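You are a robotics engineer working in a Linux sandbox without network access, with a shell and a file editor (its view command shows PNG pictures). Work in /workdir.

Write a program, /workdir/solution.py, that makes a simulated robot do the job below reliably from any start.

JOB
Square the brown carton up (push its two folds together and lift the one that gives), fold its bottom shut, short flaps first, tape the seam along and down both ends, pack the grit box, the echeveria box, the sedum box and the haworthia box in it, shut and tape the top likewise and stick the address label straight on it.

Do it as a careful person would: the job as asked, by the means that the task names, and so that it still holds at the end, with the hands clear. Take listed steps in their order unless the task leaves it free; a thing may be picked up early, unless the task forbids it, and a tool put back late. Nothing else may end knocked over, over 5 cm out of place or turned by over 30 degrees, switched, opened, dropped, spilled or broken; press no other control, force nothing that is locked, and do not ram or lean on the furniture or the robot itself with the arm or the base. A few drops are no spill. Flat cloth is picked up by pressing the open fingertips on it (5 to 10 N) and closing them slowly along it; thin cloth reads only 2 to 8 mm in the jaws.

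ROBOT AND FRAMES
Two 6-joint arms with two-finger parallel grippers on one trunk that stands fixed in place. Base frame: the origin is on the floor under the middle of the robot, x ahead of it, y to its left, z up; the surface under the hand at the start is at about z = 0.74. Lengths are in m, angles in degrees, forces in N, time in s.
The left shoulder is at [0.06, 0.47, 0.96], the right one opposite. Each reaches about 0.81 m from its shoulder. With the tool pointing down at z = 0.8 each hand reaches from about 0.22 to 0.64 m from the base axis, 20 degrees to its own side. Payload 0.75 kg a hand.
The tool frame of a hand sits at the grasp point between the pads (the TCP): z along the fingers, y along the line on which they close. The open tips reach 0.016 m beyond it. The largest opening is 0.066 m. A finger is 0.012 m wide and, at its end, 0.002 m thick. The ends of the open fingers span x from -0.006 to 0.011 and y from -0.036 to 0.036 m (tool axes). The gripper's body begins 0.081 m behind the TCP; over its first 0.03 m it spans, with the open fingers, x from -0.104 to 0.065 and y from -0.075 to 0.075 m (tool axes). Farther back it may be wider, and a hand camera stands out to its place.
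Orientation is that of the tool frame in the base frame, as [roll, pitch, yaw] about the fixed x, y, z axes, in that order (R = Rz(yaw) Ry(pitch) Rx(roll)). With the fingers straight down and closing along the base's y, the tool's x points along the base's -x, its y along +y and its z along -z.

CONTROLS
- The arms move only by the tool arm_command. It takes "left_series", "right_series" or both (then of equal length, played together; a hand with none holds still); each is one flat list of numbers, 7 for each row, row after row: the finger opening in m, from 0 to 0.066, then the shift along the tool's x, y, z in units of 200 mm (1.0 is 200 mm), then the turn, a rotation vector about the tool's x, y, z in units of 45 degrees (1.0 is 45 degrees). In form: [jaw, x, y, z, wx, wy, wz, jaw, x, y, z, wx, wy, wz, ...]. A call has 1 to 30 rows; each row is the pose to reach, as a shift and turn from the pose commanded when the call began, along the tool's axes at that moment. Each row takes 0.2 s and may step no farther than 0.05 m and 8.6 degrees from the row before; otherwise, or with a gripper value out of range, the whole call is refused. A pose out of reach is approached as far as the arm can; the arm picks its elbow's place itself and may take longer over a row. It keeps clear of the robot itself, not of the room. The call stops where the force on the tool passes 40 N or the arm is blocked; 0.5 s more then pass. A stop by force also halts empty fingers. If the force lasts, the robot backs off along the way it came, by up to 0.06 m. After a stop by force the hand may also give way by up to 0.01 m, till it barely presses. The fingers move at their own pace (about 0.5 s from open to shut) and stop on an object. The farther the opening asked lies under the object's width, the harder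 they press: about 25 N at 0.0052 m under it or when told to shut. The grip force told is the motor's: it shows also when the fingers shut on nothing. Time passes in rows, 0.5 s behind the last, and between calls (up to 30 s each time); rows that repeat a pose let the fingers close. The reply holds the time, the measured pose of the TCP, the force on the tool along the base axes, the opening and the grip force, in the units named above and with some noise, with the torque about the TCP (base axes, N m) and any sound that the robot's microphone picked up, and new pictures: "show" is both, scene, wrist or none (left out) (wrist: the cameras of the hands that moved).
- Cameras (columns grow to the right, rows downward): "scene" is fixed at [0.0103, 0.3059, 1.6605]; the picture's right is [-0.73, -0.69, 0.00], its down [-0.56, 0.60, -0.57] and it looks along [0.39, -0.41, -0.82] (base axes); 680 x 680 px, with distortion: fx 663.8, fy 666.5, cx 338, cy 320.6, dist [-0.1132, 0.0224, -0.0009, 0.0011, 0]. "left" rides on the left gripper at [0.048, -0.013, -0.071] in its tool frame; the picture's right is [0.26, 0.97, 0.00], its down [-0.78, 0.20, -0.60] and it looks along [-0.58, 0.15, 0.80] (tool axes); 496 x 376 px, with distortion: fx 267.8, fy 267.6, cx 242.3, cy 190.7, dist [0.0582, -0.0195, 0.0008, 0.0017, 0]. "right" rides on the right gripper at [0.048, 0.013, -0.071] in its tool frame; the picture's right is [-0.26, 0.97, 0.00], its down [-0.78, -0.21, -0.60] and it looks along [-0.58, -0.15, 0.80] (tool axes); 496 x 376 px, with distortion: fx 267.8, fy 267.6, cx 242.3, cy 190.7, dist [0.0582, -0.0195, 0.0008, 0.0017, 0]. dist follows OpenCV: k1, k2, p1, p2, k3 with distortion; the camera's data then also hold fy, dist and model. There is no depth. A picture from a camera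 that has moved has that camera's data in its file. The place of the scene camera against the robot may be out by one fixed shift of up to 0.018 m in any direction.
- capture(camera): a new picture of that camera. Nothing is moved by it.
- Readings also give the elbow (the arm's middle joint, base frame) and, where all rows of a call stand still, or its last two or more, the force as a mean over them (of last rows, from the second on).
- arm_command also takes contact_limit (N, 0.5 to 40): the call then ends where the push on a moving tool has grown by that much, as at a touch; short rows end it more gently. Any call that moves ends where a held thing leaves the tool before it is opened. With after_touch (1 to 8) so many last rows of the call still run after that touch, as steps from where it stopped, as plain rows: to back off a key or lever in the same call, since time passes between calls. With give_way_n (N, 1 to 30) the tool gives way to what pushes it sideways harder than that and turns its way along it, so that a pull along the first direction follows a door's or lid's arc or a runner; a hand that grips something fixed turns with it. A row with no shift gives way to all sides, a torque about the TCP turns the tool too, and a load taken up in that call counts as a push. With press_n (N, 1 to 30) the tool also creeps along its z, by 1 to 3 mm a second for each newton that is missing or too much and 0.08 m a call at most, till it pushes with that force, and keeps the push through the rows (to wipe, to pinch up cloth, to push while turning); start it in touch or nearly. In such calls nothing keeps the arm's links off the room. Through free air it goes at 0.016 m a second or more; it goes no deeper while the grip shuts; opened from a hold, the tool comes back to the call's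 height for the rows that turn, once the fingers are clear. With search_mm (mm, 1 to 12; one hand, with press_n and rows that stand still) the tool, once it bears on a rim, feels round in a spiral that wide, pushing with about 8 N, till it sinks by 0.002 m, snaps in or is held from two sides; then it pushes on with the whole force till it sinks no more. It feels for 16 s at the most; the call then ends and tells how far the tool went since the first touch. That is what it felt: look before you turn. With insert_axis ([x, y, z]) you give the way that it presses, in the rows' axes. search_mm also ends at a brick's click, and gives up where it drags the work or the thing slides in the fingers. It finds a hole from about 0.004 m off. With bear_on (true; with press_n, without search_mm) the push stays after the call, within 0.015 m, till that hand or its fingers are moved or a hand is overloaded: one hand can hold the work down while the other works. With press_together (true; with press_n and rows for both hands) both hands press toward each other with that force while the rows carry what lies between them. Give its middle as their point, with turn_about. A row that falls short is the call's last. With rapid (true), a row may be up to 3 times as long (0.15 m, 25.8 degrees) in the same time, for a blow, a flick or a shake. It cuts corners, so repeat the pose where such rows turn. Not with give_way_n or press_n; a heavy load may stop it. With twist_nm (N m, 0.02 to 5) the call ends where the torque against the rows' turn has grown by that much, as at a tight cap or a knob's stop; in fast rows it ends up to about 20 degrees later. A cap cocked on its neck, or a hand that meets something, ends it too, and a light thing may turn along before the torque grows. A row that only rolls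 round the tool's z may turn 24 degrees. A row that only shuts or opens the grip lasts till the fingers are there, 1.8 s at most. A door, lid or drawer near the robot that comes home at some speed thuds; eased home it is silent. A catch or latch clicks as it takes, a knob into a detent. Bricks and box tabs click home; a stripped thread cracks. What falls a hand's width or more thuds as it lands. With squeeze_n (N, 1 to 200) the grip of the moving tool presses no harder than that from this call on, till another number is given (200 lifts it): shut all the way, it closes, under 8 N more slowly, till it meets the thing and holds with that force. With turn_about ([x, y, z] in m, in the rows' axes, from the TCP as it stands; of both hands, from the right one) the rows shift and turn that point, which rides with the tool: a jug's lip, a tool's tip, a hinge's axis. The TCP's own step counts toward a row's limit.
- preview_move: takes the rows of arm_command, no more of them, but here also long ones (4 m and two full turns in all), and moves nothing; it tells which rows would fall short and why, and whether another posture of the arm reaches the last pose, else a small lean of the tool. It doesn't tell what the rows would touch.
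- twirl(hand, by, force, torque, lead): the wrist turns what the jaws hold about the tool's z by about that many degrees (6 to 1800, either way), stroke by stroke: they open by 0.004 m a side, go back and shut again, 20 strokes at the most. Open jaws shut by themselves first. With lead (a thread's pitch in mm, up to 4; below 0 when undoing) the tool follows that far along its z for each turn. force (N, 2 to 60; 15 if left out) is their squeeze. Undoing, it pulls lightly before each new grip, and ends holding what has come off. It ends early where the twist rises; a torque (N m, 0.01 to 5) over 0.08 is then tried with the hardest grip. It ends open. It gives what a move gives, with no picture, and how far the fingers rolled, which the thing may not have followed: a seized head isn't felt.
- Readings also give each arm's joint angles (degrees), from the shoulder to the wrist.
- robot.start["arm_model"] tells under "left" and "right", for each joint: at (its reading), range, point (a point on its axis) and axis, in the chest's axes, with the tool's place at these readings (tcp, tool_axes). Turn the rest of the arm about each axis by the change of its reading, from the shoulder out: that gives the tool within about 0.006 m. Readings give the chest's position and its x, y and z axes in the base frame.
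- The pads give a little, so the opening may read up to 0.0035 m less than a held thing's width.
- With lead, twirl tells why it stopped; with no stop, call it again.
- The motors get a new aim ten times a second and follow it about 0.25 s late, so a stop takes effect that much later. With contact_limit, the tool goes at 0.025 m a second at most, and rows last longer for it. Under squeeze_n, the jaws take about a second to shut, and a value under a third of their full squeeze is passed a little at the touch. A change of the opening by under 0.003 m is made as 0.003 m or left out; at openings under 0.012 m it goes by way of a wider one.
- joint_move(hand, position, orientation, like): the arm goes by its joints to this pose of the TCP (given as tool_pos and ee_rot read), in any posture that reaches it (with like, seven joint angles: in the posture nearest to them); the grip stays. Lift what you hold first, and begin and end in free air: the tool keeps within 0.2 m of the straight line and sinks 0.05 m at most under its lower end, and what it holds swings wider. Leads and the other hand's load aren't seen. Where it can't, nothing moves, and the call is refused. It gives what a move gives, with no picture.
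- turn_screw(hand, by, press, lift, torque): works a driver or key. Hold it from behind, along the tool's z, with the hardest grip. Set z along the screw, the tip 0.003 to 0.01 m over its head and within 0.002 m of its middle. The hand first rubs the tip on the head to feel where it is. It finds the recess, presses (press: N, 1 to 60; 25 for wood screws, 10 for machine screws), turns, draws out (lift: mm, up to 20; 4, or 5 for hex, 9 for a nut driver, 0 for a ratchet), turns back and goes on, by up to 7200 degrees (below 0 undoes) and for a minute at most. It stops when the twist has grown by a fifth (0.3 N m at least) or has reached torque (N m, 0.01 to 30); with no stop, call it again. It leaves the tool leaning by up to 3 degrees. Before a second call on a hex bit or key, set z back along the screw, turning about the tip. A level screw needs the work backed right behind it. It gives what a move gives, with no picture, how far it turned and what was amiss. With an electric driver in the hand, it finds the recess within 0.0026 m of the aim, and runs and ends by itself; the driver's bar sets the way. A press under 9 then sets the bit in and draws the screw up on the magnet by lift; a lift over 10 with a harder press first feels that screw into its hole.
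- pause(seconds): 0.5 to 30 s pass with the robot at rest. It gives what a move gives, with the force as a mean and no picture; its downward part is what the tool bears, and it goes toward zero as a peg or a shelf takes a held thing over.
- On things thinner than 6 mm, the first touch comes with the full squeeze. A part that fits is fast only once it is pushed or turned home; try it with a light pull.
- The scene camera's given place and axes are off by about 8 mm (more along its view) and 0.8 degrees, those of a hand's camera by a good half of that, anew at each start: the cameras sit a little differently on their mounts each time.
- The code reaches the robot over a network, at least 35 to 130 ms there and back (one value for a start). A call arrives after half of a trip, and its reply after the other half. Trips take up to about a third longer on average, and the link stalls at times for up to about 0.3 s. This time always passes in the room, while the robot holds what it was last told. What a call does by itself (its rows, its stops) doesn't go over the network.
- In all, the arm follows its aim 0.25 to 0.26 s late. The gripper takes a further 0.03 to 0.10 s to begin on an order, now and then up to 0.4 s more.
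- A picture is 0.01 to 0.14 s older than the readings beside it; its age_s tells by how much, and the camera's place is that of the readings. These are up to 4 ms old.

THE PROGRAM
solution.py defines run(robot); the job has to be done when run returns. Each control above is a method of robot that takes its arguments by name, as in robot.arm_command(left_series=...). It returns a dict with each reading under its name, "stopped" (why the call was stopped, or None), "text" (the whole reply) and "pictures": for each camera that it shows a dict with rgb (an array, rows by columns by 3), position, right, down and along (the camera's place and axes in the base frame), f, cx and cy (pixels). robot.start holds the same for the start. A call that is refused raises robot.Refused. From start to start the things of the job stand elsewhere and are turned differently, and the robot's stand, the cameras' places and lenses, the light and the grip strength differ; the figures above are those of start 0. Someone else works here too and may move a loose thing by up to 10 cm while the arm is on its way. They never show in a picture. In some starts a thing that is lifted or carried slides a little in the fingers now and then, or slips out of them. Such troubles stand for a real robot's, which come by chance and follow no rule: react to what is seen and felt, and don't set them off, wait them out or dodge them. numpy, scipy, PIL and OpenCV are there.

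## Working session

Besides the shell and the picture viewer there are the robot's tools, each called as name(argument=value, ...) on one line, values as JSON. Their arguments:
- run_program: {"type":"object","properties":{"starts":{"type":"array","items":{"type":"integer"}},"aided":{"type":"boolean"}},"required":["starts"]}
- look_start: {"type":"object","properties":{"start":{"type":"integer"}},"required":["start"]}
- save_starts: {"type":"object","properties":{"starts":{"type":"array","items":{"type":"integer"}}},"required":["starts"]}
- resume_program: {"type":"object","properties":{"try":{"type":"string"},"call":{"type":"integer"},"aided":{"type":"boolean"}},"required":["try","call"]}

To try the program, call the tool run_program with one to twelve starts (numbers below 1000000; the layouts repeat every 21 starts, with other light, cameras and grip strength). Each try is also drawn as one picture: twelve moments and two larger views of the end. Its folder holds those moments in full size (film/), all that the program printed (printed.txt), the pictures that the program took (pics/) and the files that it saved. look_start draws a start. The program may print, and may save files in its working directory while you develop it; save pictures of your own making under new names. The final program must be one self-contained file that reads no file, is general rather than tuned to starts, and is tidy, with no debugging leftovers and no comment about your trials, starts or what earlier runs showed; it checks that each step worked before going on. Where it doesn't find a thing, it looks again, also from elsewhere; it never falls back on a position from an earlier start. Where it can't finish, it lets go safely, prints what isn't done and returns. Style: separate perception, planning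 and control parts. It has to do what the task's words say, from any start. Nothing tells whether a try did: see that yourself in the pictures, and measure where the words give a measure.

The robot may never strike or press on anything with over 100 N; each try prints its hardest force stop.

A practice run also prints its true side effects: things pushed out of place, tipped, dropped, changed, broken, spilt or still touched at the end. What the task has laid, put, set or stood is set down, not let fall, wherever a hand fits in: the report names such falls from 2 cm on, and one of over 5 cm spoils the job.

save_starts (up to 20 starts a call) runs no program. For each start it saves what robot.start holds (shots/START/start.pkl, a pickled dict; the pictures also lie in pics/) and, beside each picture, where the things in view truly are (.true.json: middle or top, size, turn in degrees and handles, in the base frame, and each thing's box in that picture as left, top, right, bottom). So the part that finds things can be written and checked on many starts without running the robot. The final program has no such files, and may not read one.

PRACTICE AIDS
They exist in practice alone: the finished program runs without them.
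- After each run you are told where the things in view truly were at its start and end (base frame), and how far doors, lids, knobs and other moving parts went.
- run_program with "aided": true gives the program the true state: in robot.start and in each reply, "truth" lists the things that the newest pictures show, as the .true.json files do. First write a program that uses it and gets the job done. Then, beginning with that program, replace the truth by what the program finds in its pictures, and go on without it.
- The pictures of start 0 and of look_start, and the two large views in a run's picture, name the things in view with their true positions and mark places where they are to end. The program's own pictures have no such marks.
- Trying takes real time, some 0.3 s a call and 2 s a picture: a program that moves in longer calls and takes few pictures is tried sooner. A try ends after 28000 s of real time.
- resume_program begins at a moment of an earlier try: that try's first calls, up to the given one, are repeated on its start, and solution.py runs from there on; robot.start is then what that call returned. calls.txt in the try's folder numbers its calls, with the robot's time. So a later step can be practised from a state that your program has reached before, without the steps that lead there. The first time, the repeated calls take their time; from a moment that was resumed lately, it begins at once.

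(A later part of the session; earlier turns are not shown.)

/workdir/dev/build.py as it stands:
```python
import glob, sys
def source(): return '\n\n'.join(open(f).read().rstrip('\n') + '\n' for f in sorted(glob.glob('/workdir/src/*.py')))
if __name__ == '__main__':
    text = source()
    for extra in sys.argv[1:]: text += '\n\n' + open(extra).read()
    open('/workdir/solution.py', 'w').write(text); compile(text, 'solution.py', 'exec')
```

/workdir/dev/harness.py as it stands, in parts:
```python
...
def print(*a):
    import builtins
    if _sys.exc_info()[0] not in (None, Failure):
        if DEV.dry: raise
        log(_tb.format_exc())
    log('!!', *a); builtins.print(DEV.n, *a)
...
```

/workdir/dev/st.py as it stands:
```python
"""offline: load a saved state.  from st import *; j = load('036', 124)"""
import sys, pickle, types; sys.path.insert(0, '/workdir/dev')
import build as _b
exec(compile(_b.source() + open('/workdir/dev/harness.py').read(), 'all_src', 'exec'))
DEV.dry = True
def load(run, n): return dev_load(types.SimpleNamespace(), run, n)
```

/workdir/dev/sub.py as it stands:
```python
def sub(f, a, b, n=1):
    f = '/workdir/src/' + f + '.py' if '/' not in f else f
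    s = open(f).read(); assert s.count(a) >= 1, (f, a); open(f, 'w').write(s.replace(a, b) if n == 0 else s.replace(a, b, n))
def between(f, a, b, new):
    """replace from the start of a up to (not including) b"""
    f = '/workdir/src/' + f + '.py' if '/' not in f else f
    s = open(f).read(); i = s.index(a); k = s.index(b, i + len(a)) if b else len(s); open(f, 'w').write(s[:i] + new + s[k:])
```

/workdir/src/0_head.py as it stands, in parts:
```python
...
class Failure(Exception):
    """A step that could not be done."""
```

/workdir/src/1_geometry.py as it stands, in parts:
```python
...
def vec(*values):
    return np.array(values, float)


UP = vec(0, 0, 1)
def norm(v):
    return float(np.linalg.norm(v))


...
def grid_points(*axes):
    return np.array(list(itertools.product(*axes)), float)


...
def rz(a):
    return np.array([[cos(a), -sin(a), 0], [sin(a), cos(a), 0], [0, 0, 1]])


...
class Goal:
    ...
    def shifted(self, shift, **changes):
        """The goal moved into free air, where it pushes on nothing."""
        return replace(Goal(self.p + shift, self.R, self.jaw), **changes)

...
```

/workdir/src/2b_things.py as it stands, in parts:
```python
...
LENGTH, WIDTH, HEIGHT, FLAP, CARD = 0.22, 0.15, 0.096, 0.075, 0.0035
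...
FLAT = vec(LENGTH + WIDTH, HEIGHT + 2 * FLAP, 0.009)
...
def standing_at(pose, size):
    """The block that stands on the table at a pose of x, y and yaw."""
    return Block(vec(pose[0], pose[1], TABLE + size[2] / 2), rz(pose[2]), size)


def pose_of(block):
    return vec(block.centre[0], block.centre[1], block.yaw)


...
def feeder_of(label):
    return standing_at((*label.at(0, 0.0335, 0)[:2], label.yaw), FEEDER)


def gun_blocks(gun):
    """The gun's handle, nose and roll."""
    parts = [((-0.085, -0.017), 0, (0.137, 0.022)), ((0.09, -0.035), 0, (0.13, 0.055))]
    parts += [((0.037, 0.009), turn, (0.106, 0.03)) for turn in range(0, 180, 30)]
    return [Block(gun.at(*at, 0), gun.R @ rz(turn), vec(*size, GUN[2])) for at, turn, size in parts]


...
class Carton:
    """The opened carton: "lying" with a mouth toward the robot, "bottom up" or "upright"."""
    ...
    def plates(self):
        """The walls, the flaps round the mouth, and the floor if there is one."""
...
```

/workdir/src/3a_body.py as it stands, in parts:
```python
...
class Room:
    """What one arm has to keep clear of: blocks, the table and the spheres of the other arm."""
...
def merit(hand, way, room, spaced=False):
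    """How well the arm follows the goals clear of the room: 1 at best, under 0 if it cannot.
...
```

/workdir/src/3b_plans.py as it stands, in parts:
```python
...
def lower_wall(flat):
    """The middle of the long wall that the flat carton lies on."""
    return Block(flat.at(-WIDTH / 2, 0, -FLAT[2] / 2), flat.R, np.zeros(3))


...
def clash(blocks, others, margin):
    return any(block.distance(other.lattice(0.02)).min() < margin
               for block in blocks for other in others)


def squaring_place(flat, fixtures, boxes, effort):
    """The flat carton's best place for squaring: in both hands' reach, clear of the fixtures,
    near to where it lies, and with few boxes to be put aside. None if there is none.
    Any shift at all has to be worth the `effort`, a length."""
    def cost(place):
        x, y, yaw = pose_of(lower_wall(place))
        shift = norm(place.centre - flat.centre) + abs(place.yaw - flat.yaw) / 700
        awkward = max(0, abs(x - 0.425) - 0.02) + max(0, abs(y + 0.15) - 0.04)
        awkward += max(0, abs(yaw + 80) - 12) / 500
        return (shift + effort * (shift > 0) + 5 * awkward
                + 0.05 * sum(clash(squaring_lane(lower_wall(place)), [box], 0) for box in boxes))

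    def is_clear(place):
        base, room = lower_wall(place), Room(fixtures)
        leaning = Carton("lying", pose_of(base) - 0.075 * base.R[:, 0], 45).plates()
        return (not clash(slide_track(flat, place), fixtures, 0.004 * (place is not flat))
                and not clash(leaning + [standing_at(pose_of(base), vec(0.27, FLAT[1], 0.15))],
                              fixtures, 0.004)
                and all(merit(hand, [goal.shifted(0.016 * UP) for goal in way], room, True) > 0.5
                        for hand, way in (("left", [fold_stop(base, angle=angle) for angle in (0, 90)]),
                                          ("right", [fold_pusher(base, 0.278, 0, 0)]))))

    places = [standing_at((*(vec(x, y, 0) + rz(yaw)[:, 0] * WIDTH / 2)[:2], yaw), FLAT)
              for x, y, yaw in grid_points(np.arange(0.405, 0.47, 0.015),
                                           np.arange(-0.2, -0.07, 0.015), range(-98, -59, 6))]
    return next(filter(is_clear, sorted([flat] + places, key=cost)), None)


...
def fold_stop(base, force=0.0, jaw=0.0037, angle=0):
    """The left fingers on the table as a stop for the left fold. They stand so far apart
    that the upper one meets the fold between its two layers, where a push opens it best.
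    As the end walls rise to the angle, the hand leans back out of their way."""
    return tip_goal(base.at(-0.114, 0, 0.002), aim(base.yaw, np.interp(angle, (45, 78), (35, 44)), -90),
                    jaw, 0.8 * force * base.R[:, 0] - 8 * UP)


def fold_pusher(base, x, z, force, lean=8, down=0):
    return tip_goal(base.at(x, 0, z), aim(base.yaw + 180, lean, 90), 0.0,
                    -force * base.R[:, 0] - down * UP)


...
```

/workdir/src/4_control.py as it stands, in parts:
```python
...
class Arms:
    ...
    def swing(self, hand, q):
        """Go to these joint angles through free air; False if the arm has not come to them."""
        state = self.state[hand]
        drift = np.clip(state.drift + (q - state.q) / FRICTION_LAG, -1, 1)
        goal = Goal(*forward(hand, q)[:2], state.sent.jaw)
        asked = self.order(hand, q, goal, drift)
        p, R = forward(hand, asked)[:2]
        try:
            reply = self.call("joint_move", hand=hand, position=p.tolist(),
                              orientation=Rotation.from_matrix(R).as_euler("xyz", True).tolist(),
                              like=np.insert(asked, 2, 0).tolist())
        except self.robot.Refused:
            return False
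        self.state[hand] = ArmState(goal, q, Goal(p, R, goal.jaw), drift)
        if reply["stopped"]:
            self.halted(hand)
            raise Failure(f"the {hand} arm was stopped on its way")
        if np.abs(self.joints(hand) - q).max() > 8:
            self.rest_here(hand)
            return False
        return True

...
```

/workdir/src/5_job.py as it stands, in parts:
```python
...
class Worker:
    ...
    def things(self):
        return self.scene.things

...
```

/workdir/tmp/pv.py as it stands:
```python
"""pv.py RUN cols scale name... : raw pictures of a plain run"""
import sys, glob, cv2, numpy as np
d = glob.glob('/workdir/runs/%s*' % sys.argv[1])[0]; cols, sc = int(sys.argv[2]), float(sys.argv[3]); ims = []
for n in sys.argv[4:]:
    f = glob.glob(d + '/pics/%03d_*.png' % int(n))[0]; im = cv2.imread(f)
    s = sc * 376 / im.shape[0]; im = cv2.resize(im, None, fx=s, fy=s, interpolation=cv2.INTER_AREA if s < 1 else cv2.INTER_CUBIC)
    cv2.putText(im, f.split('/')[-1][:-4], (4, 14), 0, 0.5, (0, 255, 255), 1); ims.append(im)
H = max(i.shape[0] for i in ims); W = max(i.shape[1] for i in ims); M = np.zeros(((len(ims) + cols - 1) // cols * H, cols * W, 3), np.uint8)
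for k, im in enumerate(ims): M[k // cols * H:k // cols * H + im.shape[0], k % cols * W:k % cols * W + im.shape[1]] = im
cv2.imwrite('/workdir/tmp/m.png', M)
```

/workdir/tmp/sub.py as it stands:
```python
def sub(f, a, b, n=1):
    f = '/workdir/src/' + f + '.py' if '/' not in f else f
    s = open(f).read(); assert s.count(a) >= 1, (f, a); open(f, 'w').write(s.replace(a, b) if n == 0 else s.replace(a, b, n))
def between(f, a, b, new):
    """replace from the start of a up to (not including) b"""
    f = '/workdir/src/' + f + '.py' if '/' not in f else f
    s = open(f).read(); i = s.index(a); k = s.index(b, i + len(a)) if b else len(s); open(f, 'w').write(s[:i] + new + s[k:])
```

View /workdir/runs/081_start45/film.png

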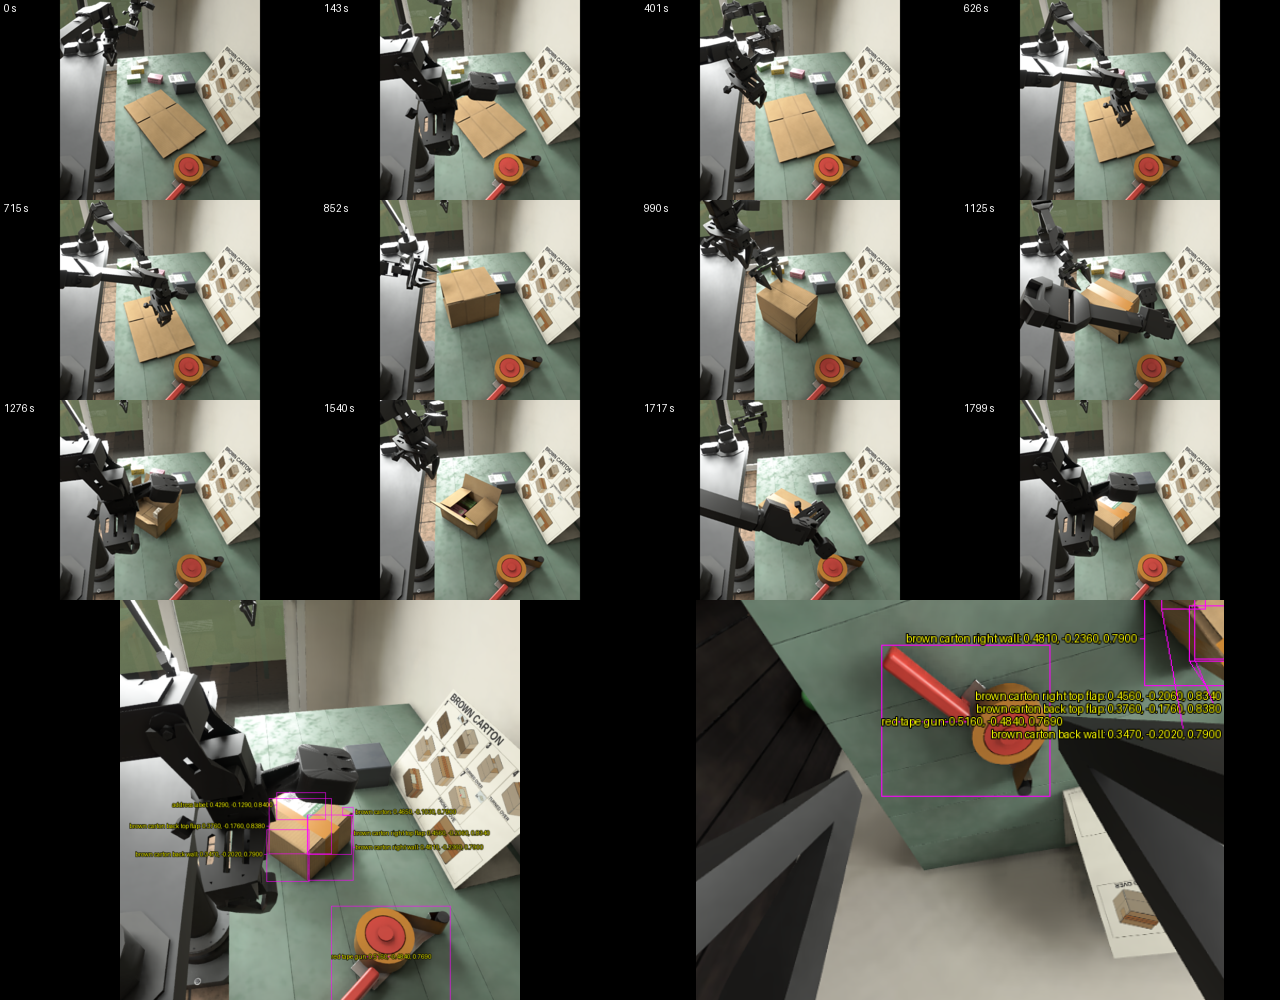

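```bash
cd /workdir && awk '/== 1 /{p=1} /== 2/{p=0} p' runs/082_start45/log.txt | grep "squaring_place\|see flat\|place_flat\|== " | cut -c1-130; grep -h "see gun\|see label" runs/082_start45/log.txt | head -2; for r in runs/082_start*; do echo -n "$r "; awk '/== 1 /{p=1} /== 2/{p=0} p' $r/log.txt | grep -c "place_flat"; done; awk '$2>130 && $2<760 {print $1,$2,$3,$4}' runs/081_start45/calls.txt | awk '{c=substr($4,1,1); printf "%s", c} NR%50==0{printf " (%s %s)\n",$1,$2}'
```

```text
153 == 1 square the carton up t=148
153    squaring_place [444 -94] -63.8 -> [435 -125] -86.0 0.5s
174    squaring_place [444 -94] -63.8 -> [405 -110] -80.0 0.4s
183    see flat refit shows_at 3 [481 -165] -62.6 sure 2.16 
185 place_flat L e[-3 -3 3] F[0 0 2] w66 R e[1 2 3] F[2 1 2] w66 | [479 -164 746] -65 Z[0.9 0.4 -0.0] bbf=0 fbf=0 lbf=0 lw=2 rbf=0
187 place_flat L e[3 1 3] F[2 -2 0] w66 R e[8 2 8] F[6 3 5] w66 | [428 -185 746] -80 Z[1.0 0.2 -0.0] bbf=0 fbf=0 lbf=0 lw=2 rbf=0
189 place_flat L e[0 1 -3] F[1 -2 -3] w66 R e[0 -1 -1] F[-1 0 -2] w66 | [427 -186 746] -82 Z[1.0 0.1 -0.0] bbf=0 fbf=0 lbf=0 lw=2 
197    see flat locate find 3 [424 -184] -81.0 sure 2.12 
197    squaring_place [412 -110] -81.0 -> [412 -110] -81.0 0.2s
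219    squaring_place [412 -110] -81.0 -> [412 -110] -81.0 0.3s
229    see flat refit shows_at 3 [433 -182] -82.1 sure 2.06 
153    see gun locate find 26 [502 -476] 36.0 sure 1.63 err [0 4] 1
153    see label locate find 26 [603 60] -90.0 sure 1.66 err [-4 5] 1
runs/082_start44 3
runs/082_start45 3
runs/082_start47 6
runs/082_start48 3
runs/082_start53 0
runs/082_start59 3
runs/082_start67 3
runs/082_start75 6
jpcjjjjpcjpcjjpcjjpcjjpcapcaajjaaaajjpcapcaajaaaaj (183 224.6)
jjjpcccaaajpcjjpccjjjjpcccaaajjpcjjpccjjjjpcccaaaj (233 283.3)
jpcjjpccjjjjpcccaaajjpcjjpccjjjjpcccaaajjpcjjpccjj (283 338.9)
jjpcccaaajjpcjjpccjjjjpcccaaajjpcjjpccjjjjpcccaaaj (333 395.0)
jpcjjpccjjjjpcccaaajjpcjjpccjjjjpcccaaajjpcjjpccjj (383 449.0)
jjjjjjjpcjpccjjjjpcccaaajjpcjjpccjjjjpcccaaajjpcjj (433 505.2)
pccjjjjpcccaaajjpcjjpccjjjjpcccaaajjpcjjpccjjjjpcc (483 559.4)
caaajjpcjjpccjjjjpcccaaajjpcjjpccjjjjpcccaaajjpcjj (533 616.2)
pccjjjjpcccaaajjpcjjpccjjjjpcccaaajjpcjjpccjjjjpcc (583 670.2)
caaajjpcjjpccjjjjpcccaaajjpcjjpccjjjjpcccaaajjpcjj (633 727.5)
pccjjjjjjjjjpcjpccjjjjpcccaaa
```

```bash
cd /workdir && cat > tmp/sq.py <<'E'
from st import *
import builtins; print = builtins.print
j = load('082_start45', 174); fixtures = gun_blocks(j.things["gun"]) + [feeder_of(j.things["label"])]
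def why(x, y, yaw):
    place = standing_at((*(vec(x, y, 0) + rz(yaw)[:, 0] * WIDTH / 2)[:2], yaw), FLAT)
    base, room = lower_wall(place), Room(fixtures)
    leaning = Carton("lying", pose_of(base) - 0.075 * base.R[:, 0], 45).plates()
    if clash([place], fixtures, 0): return 'f'
    if clash(leaning, fixtures, 0.004): return 'l'
    if clash([standing_at(pose_of(base), vec(0.27, FLAT[1], 0.15))], fixtures, 0.004): return 's'
    if merit('left', [fold_stop(base, angle=a).shifted(0.016 * UP) for a in (0, 90)], room, True) <= 0.5: return 'L'
    if merit('right', [fold_pusher(base, 0.278, 0, 0).shifted(0.016 * UP)], room, True) <= 0.5: return 'R'
    return '.'
yaws = range(-98, -59, 6); ys = np.arange(-0.16, -0.06, 0.0075)
print('       ' + ' '.join('%-14d' % a for a in yaws))
for x in np.arange(0.39, 0.47, 0.0075): print('%.3f  ' % x + ' '.join(''.join(why(x, y, a) for y in ys) for a in yaws))
E
./py tmp/sq.py; ls runs/081_start45/pics | grep "scene.png" | sed -n 12,30p | tr '\n' ' '
```

```text
       -98            -92            -86            -80            -74            -68            -62           
0.390  .............. fff........... fff........... ff............ fRRRRR........ LLLLLLLLLLLLLL LLLLLLLLLLLLLL
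0.398  fff........... ffff.......... fff........... ff............ fRRRRRR....... fLLLLLRLLLLLLL fLLLLLLLLLLLLL
0.405  fff........... ffff.......... fff........... ffRRR......... fRRRRRRR...... fLLLLLRR.LLLLL fLLLLLLLLLLLLL
0.413  ffff.......... ffff.......... fff........... ffRRRRR....... ffRRRRRR...... fLLLLLRR...... ffLLLLLLLLLLLL
0.420  fffff......... ffff.......... fff........... ffRRRRR....... ffRRRRRR...... ffLLLLRR...... ffLLLLLLLLLLLL
0.428  ffffff.lllllll fffff......... fff........... ffRRRRRR...... ffRRRRRR...... ffLLLRRR...... fffLLLLLLLLLLL
0.435  ffffflllllllll fffff......... fffRR......... fffRRRRRR..... ffRRRRRRR..... fffLLRRR...... fffLLLLLLLLLLL
0.443  fffffflllfffff fffff......... fffRRRR....... fffRRRRRR..... fffRRRRRR..... fffRRRRR...... ffffLLLLLLLLLL
0.450  fffffflllfffff ffffflllllllll fffRRRRR...... fffRRRRRR..... fffRRRRRR..... fffRRRRR...... ffffLLLLLLLLLL
0.458  fffffflllfffff ffffflllffffff ffffRRRRllllll fffRRRRRR..... fffRRRRRR..... ffffRRRR...... fffffLLLLLL.LL
0.465  fffffflllfffff ffffllllffffff ffffllffffffff fffRRRRRRlllff ffffRRRRR....l ffffRRR....... fffffLLLLLL...
080_scene.png 087_scene.png 094_scene.png 1027_scene.png 104_scene.png 110_scene.png 1148_scene.png 1159_scene.png 115_scene.png 1175_scene.png 1185_scene.png 120_scene.png 1214_scene.png 1229_scene.png 1266_scene.png 1282_scene.png 129_scene.png 1313_scene.png 167_scene.png 
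```

```bash
cd /workdir && ./py - <<'E'
from sub import *
sub('3b_plans', '''    places = [standing_at((*(vec(x, y, 0) + rz(yaw)[:, 0] * WIDTH / 2)[:2], yaw), FLAT)
              for x, y, yaw in grid_points(np.arange(0.405, 0.47, 0.015),
                                           np.arange(-0.2, -0.07, 0.015), range(-98, -59, 6))]
    return next(filter(is_clear, sorted([flat] + places, key=cost)), None)
''', '''    def is_roomy(place):
        """Whether it will do even if the slide falls a finger's width short."""
        back = pose_of(flat) - pose_of(place)
        back *= 0.014 / max(0.014, norm(back[:2]) + abs(back[2]) / 400)
        return is_clear(place) and (place is flat or is_clear(standing_at(pose_of(place) + back, FLAT)))

    places = [standing_at((*(vec(x, y, 0) + rz(yaw)[:, 0] * WIDTH / 2)[:2], yaw), FLAT)
              for x, y, yaw in grid_points(np.arange(0.405, 0.47, 0.015),
                                           np.arange(-0.2, -0.07, 0.015), range(-98, -59, 6))]
    places = sorted([flat] + places, key=cost)
    return next(itertools.chain(filter(is_roomy, places), filter(is_clear, places)), None)
''')
E
cat > tmp/cs.sh <<'E'
#!/bin/sh
# cs RUN t0 t1 : compact call string of a plain run
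awk -v a=$2 -v b=$3 '$2>a && $2<b {printf "%s", substr($4,1,1); if ($1%10==0) printf " %s/%d ", $1, $2}' /workdir/runs/$1/calls.txt; echo
E
chmod +x tmp/cs.sh; tmp/cs.sh 081_start47 120 420; ls runs/081_start47/pics | grep png | sed -n 45,85p | sed 's/.png//' | tr '\n' ' '
```

```text
jjjjjjpcj 130/129 jpcjpcjjjj 140/139 pcjpcjjpcj 150/148 jpcjjjpcap 160/185 caajjaajjj 170/199 jjjpcjpccj 180/210 jpcapcaajj 190/224 aaaajjjpca 200/240 pcaajjjaaa 210/256 ajpcapcaaj 220/274 jaaaajjjjj 230/291 pcccaaajpc 240/302 jjpccajjaj 250/315 jpcccaaaaa 260/333 aajjapaaaj 270/373 jjpcajpccj 280/383 jjajjpccaa 290/397 aaaajjjpca 300/414 jjjpcc
165_left 169_scene 175_left 178_left 194_left 197_right 198_scene 202_left 205_left 220_left 223_left 237_left 240_left 256_left 257_right 258_scene 264_left 268_right 269_scene 277_left 278_right 279_scene 300_left 304_right 305_scene 313_right 314_scene 326_left 332_right 333_scene 342_left 343_right 344_scene 353_left 359_right 360_scene 367_left 368_right 369_scene 396_right 397_scene 
```

```bash
cd /workdir && sed -n 150,182p runs/081_start47/calls.txt | tr '\n' ';'; ./py tmp/pv.py 081_start47 3 0.8 175 178 194 197 198 202
```

```text
150 148.2 s joint_move;151 149.4 s joint_move;152 150.5 s pause;153 150.6 s capture;154 178.8 s joint_move;155 180.0 s joint_move;156 181.2 s joint_move;157 182.3 s pause;158 182.5 s capture;159 184.6 s arm_command;160 185.7 s pause;161 185.8 s capture;162 189.2 s arm_command;163 191.2 s arm_command;164 192.1 s joint_move;165 193.0 s joint_move;166 194.9 s arm_command;167 195.9 s arm_command;168 197.2 s joint_move;169 198.4 s joint_move;170 199.6 s joint_move;171 200.8 s joint_move;172 202.1 s joint_move;173 203.3 s joint_move;174 204.4 s pause;175 204.5 s capture;176 206.1 s joint_move;177 207.2 s pause;178 207.3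 s capture;179 207.5 s capture;180 210.6 s joint_move;181 211.9 s joint_move;182 213.0 s pause;
```

View /workdir/tmp/m.png

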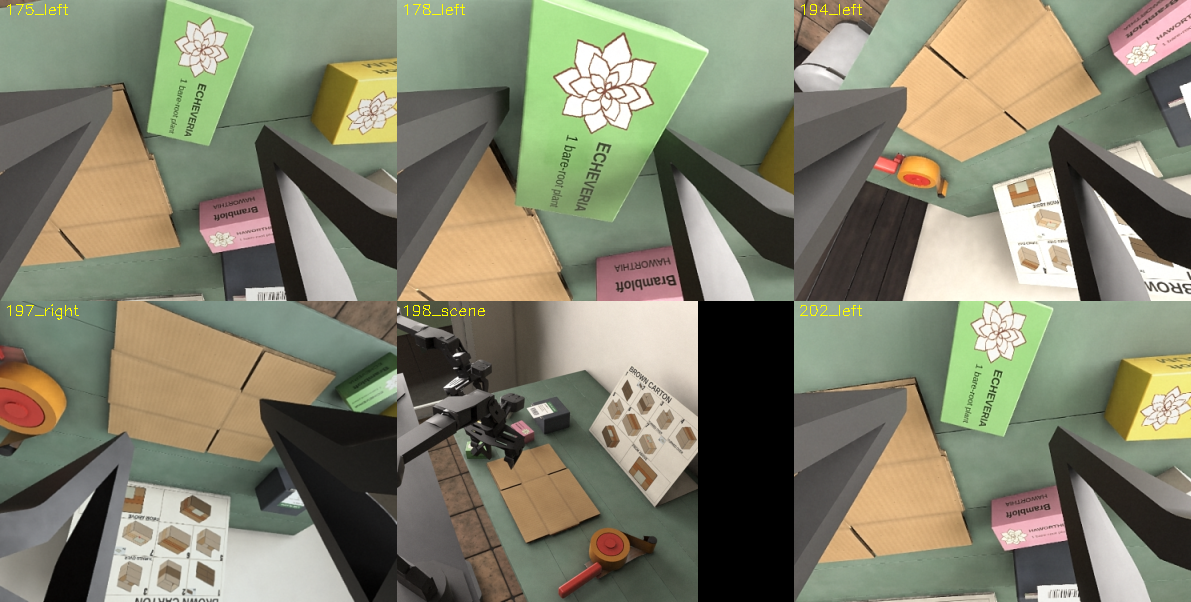

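```bash
cd /workdir && ./py - <<'E'
from sub import *
sub('4_control', '''            raise Failure(f"the {hand} arm was stopped on its way")''', '''            raise Failure(f"the {hand} arm was stopped on its way: {reply['stopped']}")''')
E
grep -n "^TAPING" -B22 -A42 src/3b_plans.py; grep -n "take_gun\|see_held\| glide\|put_gun_back\|== 4\|== 13" runs/082_start53/log.txt | cut -c1-100
```

```text
318-def gun_goal(held, rim, x, z, pitch, push=(0, 0)):
319-    """The goal that puts the held gun's roller at x and z from the rim's middle. A positive
320-    pitch leans the handle to the left end. The gun rocks in the fingers as on a spring."""
321-    axes = rim.R @ ry(-pitch) @ frame(vec(0, -1, 0), vec(1, 0, 0))
322-    push = rim.way(push[0], 0, push[1])
323-    torque = -(np.cross(GUN_CENTRE - GUN_GRIP, GUN_WEIGHT * axes[2])
324-               + np.cross(ROLLER - GUN_GRIP, push @ axes))
325-    rocked = held.R @ rz(GUN_GIVE * torque[2])
326-    R = axes @ rocked.T
327-    return Goal(rim.at(x, 0, z) - R @ (held.at(*GUN_GRIP) + rocked @ (ROLLER - GUN_GRIP)), R, 0.0, push)
328-
329-
330-def gun_way(held, rim, *stations):
331-    """Goals through stations of (x, z, pitch, push along x, push along z)."""
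332-    stations = np.array([station + (0,) * (5 - len(station)) for station in stations], float)
333-    rows = [stations[0]]
334-    for a, b in zip(stations, stations[1:]):
335-        rows += list(np.linspace(a, b, 2 + int(abs(b[2] - a[2]) / 7))[1:])
336-    return [gun_goal(held, rim, *row[:3], row[3:]) for row in rows]
337-
338-
339-WALL, TOP = 0.1255, 0.0155
340:TAPING = {
341-    "bring": [(0.16, 0.05, 0), (0.19, 0.02, -8), (0.16, -0.05, -45)],
342-    "start": [(WALL, -0.05, -45), (WALL, -0.047, -45, -6)],
343-    "climb": [(WALL, -0.04, -45, -6, 1), (WALL, 0, -40, -6, 1), (WALL, 0.033, -24, -4, 1),
344-              (0.098, 0.038, -10), (0.093, 0.034, 10), (0.093, TOP, 15), (0.091, TOP, 15, 0, -6)],
345-    "first half": [(0.091, TOP, 15, 0, -6), (0.083, TOP, 15, -1.5, -6), (0.02, TOP, 5, -1.5, -6)],
346-    "second half": [(0.02, TOP, 5, -1.5, -6), (-0.095, TOP, 45, -1.5, -6), (-0.14, TOP, 55, -1.5, -4),
347-                    (-0.141, -0.01, 58), (-WALL, -0.017, 58), (-WALL, -0.021, 58, 6)],
348-    "descend": [(-WALL, -0.017, 58, 7), (-WALL, -0.052, 58, 8, -1), (-WALL, -0.052, 58, 8)],
349-    "cut": [(-WALL, -0.052, 58, 6), (-WALL, -0.052, 40, 4), (-WALL - 0.003, -0.05, 30, 4)],
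350-    "cut deeper": [(-WALL - 0.003, -0.05, 30, 4), (-WALL - 0.008, -0.052, 18, 5)],
351-    "leave": [(-0.16, -0.04, 30), (-0.165, 0.05, 30), (-0.15, 0.11, 30), (-0.05, 0.09, 10)]}
352-
353-
354-def shifting_way(hand, pose, place, room):
355-    """The shut fingers on an end wall, sliding the carton to its place against the other hand."""
356-    def way(twist, lean, roll):
357-        def at(pose, away=0.0):
358-            carton = standing_at(pose, vec(LENGTH, WIDTH, HEIGHT))
359-            return touch_goal(carton.at(END[hand] * (LENGTH / 2 + CARD + away), 0, 0.005),
360-                              carton.way(END[hand], 0, 0),
361-                              aim(carton.yaw + 90 + 90 * END[hand] + twist, lean, roll), 0 if away else 6)
362-
363-        return [at(pose, 0.03).shifted(0.05 * UP), at(pose, 0.012), at(pose), at(place),
364-                at(place, 0.012), at(place, 0.03).shifted(0.05 * UP)]
365-
366-    return max((way(*how) for how in itertools.product((0, -30, 30), (55, 45), (0, 180))),
367-               key=lambda way: merit(hand, way, room))
368-
369-
370-def end_viewpoint(rim, room):
371-    """A pose from which the right hand sees the right end wall; None if there is none."""
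372-    goals = (viewpoint(rim.at(LENGTH / 2, 0, -0.03), rim.yaw + turn, dip, distance, 24)
373-             for dip in (40, 52) for turn in (145, 130) for distance in (0.3, 0.24))
374-    return next((goal for goal in goals if merit("right", [goal], room) >= 1), None)
375-
376-
377-def turning_ways(rim, place):
378-    """The ways of both hands to clamp the carton's end walls, turn it over and set it down.
379-    The open left fingers roll it and the shut right ones are its pivot. The left ones hold
380-    only while they are nearly square to the wall, so it is first slid to where the wrist has room."""
381-    start, home = rim.at(0, 0, -0.06), place.at(0, 0, 0.063)
382-    aside, high, low = (place.at(0.065, 0, z) for z in (start[2] - TABLE, 0.18, 0.063))
111:360 == 4 shut and tape the bottom t=452
130:419 take_gun R e[-1 1 0] F[-2 3 3] w45 | [394 -174 864] -48 Z[-0.0 0.0 -1.0] bbf=90 fbf=90 lbf=9
131:421 take_gun R e[-1 0 -1] F[-3 2 4] w22 | [394 -174 864] -48 Z[-0.0 0.0 -1.0] bbf=90 fbf=90 lbf=
133:423 take_gun R e[-2 1 -3] F[2 -1 -7] w22 | [394 -174 864] -48 Z[-0.0 0.0 -1.0] bbf=90 fbf=90 lbf
136:426 glide R e[-1 0 5] F[-1 0 -3] w22 | [394 -174 864] -48 Z[-0.0 0.0 -1.0] bbf=90 fbf=90 lbf=90 
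169:459 glide R e[1 -2 2] F[1 0 -2] w22 | [407 -184 864] -46 Z[-0.0 0.0 -1.0] bbf=90 fbf=90 lbf=90 l
172:462 glide R e[2 0 2] F[0 0 -2] w22 | [407 -184 864] -46 Z[-0.0 0.0 -1.0] bbf=90 fbf=90 lbf=90 lw
174:464 put_gun_back R e[1 1 2] F[1 0 -2] w22 | [407 -184 864] -46 Z[-0.0 0.0 -1.0] bbf=90 fbf=90 lb
379:902 == 13 shut and tape the top t=1135
399:975 take_gun R e[-1 1 0] F[-2 3 2] w45 | [394 -164 790] -47 Z[-0.0 0.0 1.0] btf=90 ftf=87 ltf=90
400:977 take_gun R e[0 0 0] F[-2 0 3] w22 | [394 -164 790] -47 Z[-0.0 0.0 1.0] btf=90 ftf=87 ltf=90 
402:979 take_gun R e[-1 0 -2] F[3 -1 -6] w22 | [394 -164 790] -47 Z[-0.0 0.0 1.0] btf=90 ftf=87 ltf=
405:982 glide R e[-1 -2 1] F[-4 -2 -5] w22 | [394 -164 790] -47 Z[-0.0 0.0 1.0] btf=90 ftf=87 ltf=90
439:1015 glide R e[0 1 4] F[-2 -1 -3] w22 | [401 -169 790] -45 Z[-0.0 0.0 1.0] btf=90 ftf=90 ltf=90 
442:1018 glide R e[0 0 2] F[1 0 -2] w22 | [401 -169 790] -45 Z[-0.0 0.0 1.0] btf=90 ftf=90 ltf=90 lw
444:1020 put_gun_back R e[1 0 2] F[-2 1 1] w22 | [401 -169 790] -45 Z[-0.0 0.0 1.0] btf=90 ftf=90 lt
```

```bash
cd /workdir && ls && ls runs | tail -20 && wc -l src/*
```

```text
dev
go
lg
old
pics
py
runs
shots
solution.py
src
start0
tmp
079_start51
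079_start52
079_start54
080_start54
081_start44
081_start45
081_start47
081_start48
081_start53
081_start55
081_start56
081_start75
082_start44
082_start45
082_start47
082_start48
082_start53
082_start59
082_start67
082_start75
    26 src/0_head.py
   194 src/1_geometry.py
   224 src/2a_camera.py
    95 src/2b_things.py
   165 src/2c_matching.py
   274 src/2d_finding.py
   205 src/3a_body.py
   452 src/3b_plans.py
   111 src/3c_boxes.py
   297 src/4_control.py
   765 src/5_job.py
  2808 total
```

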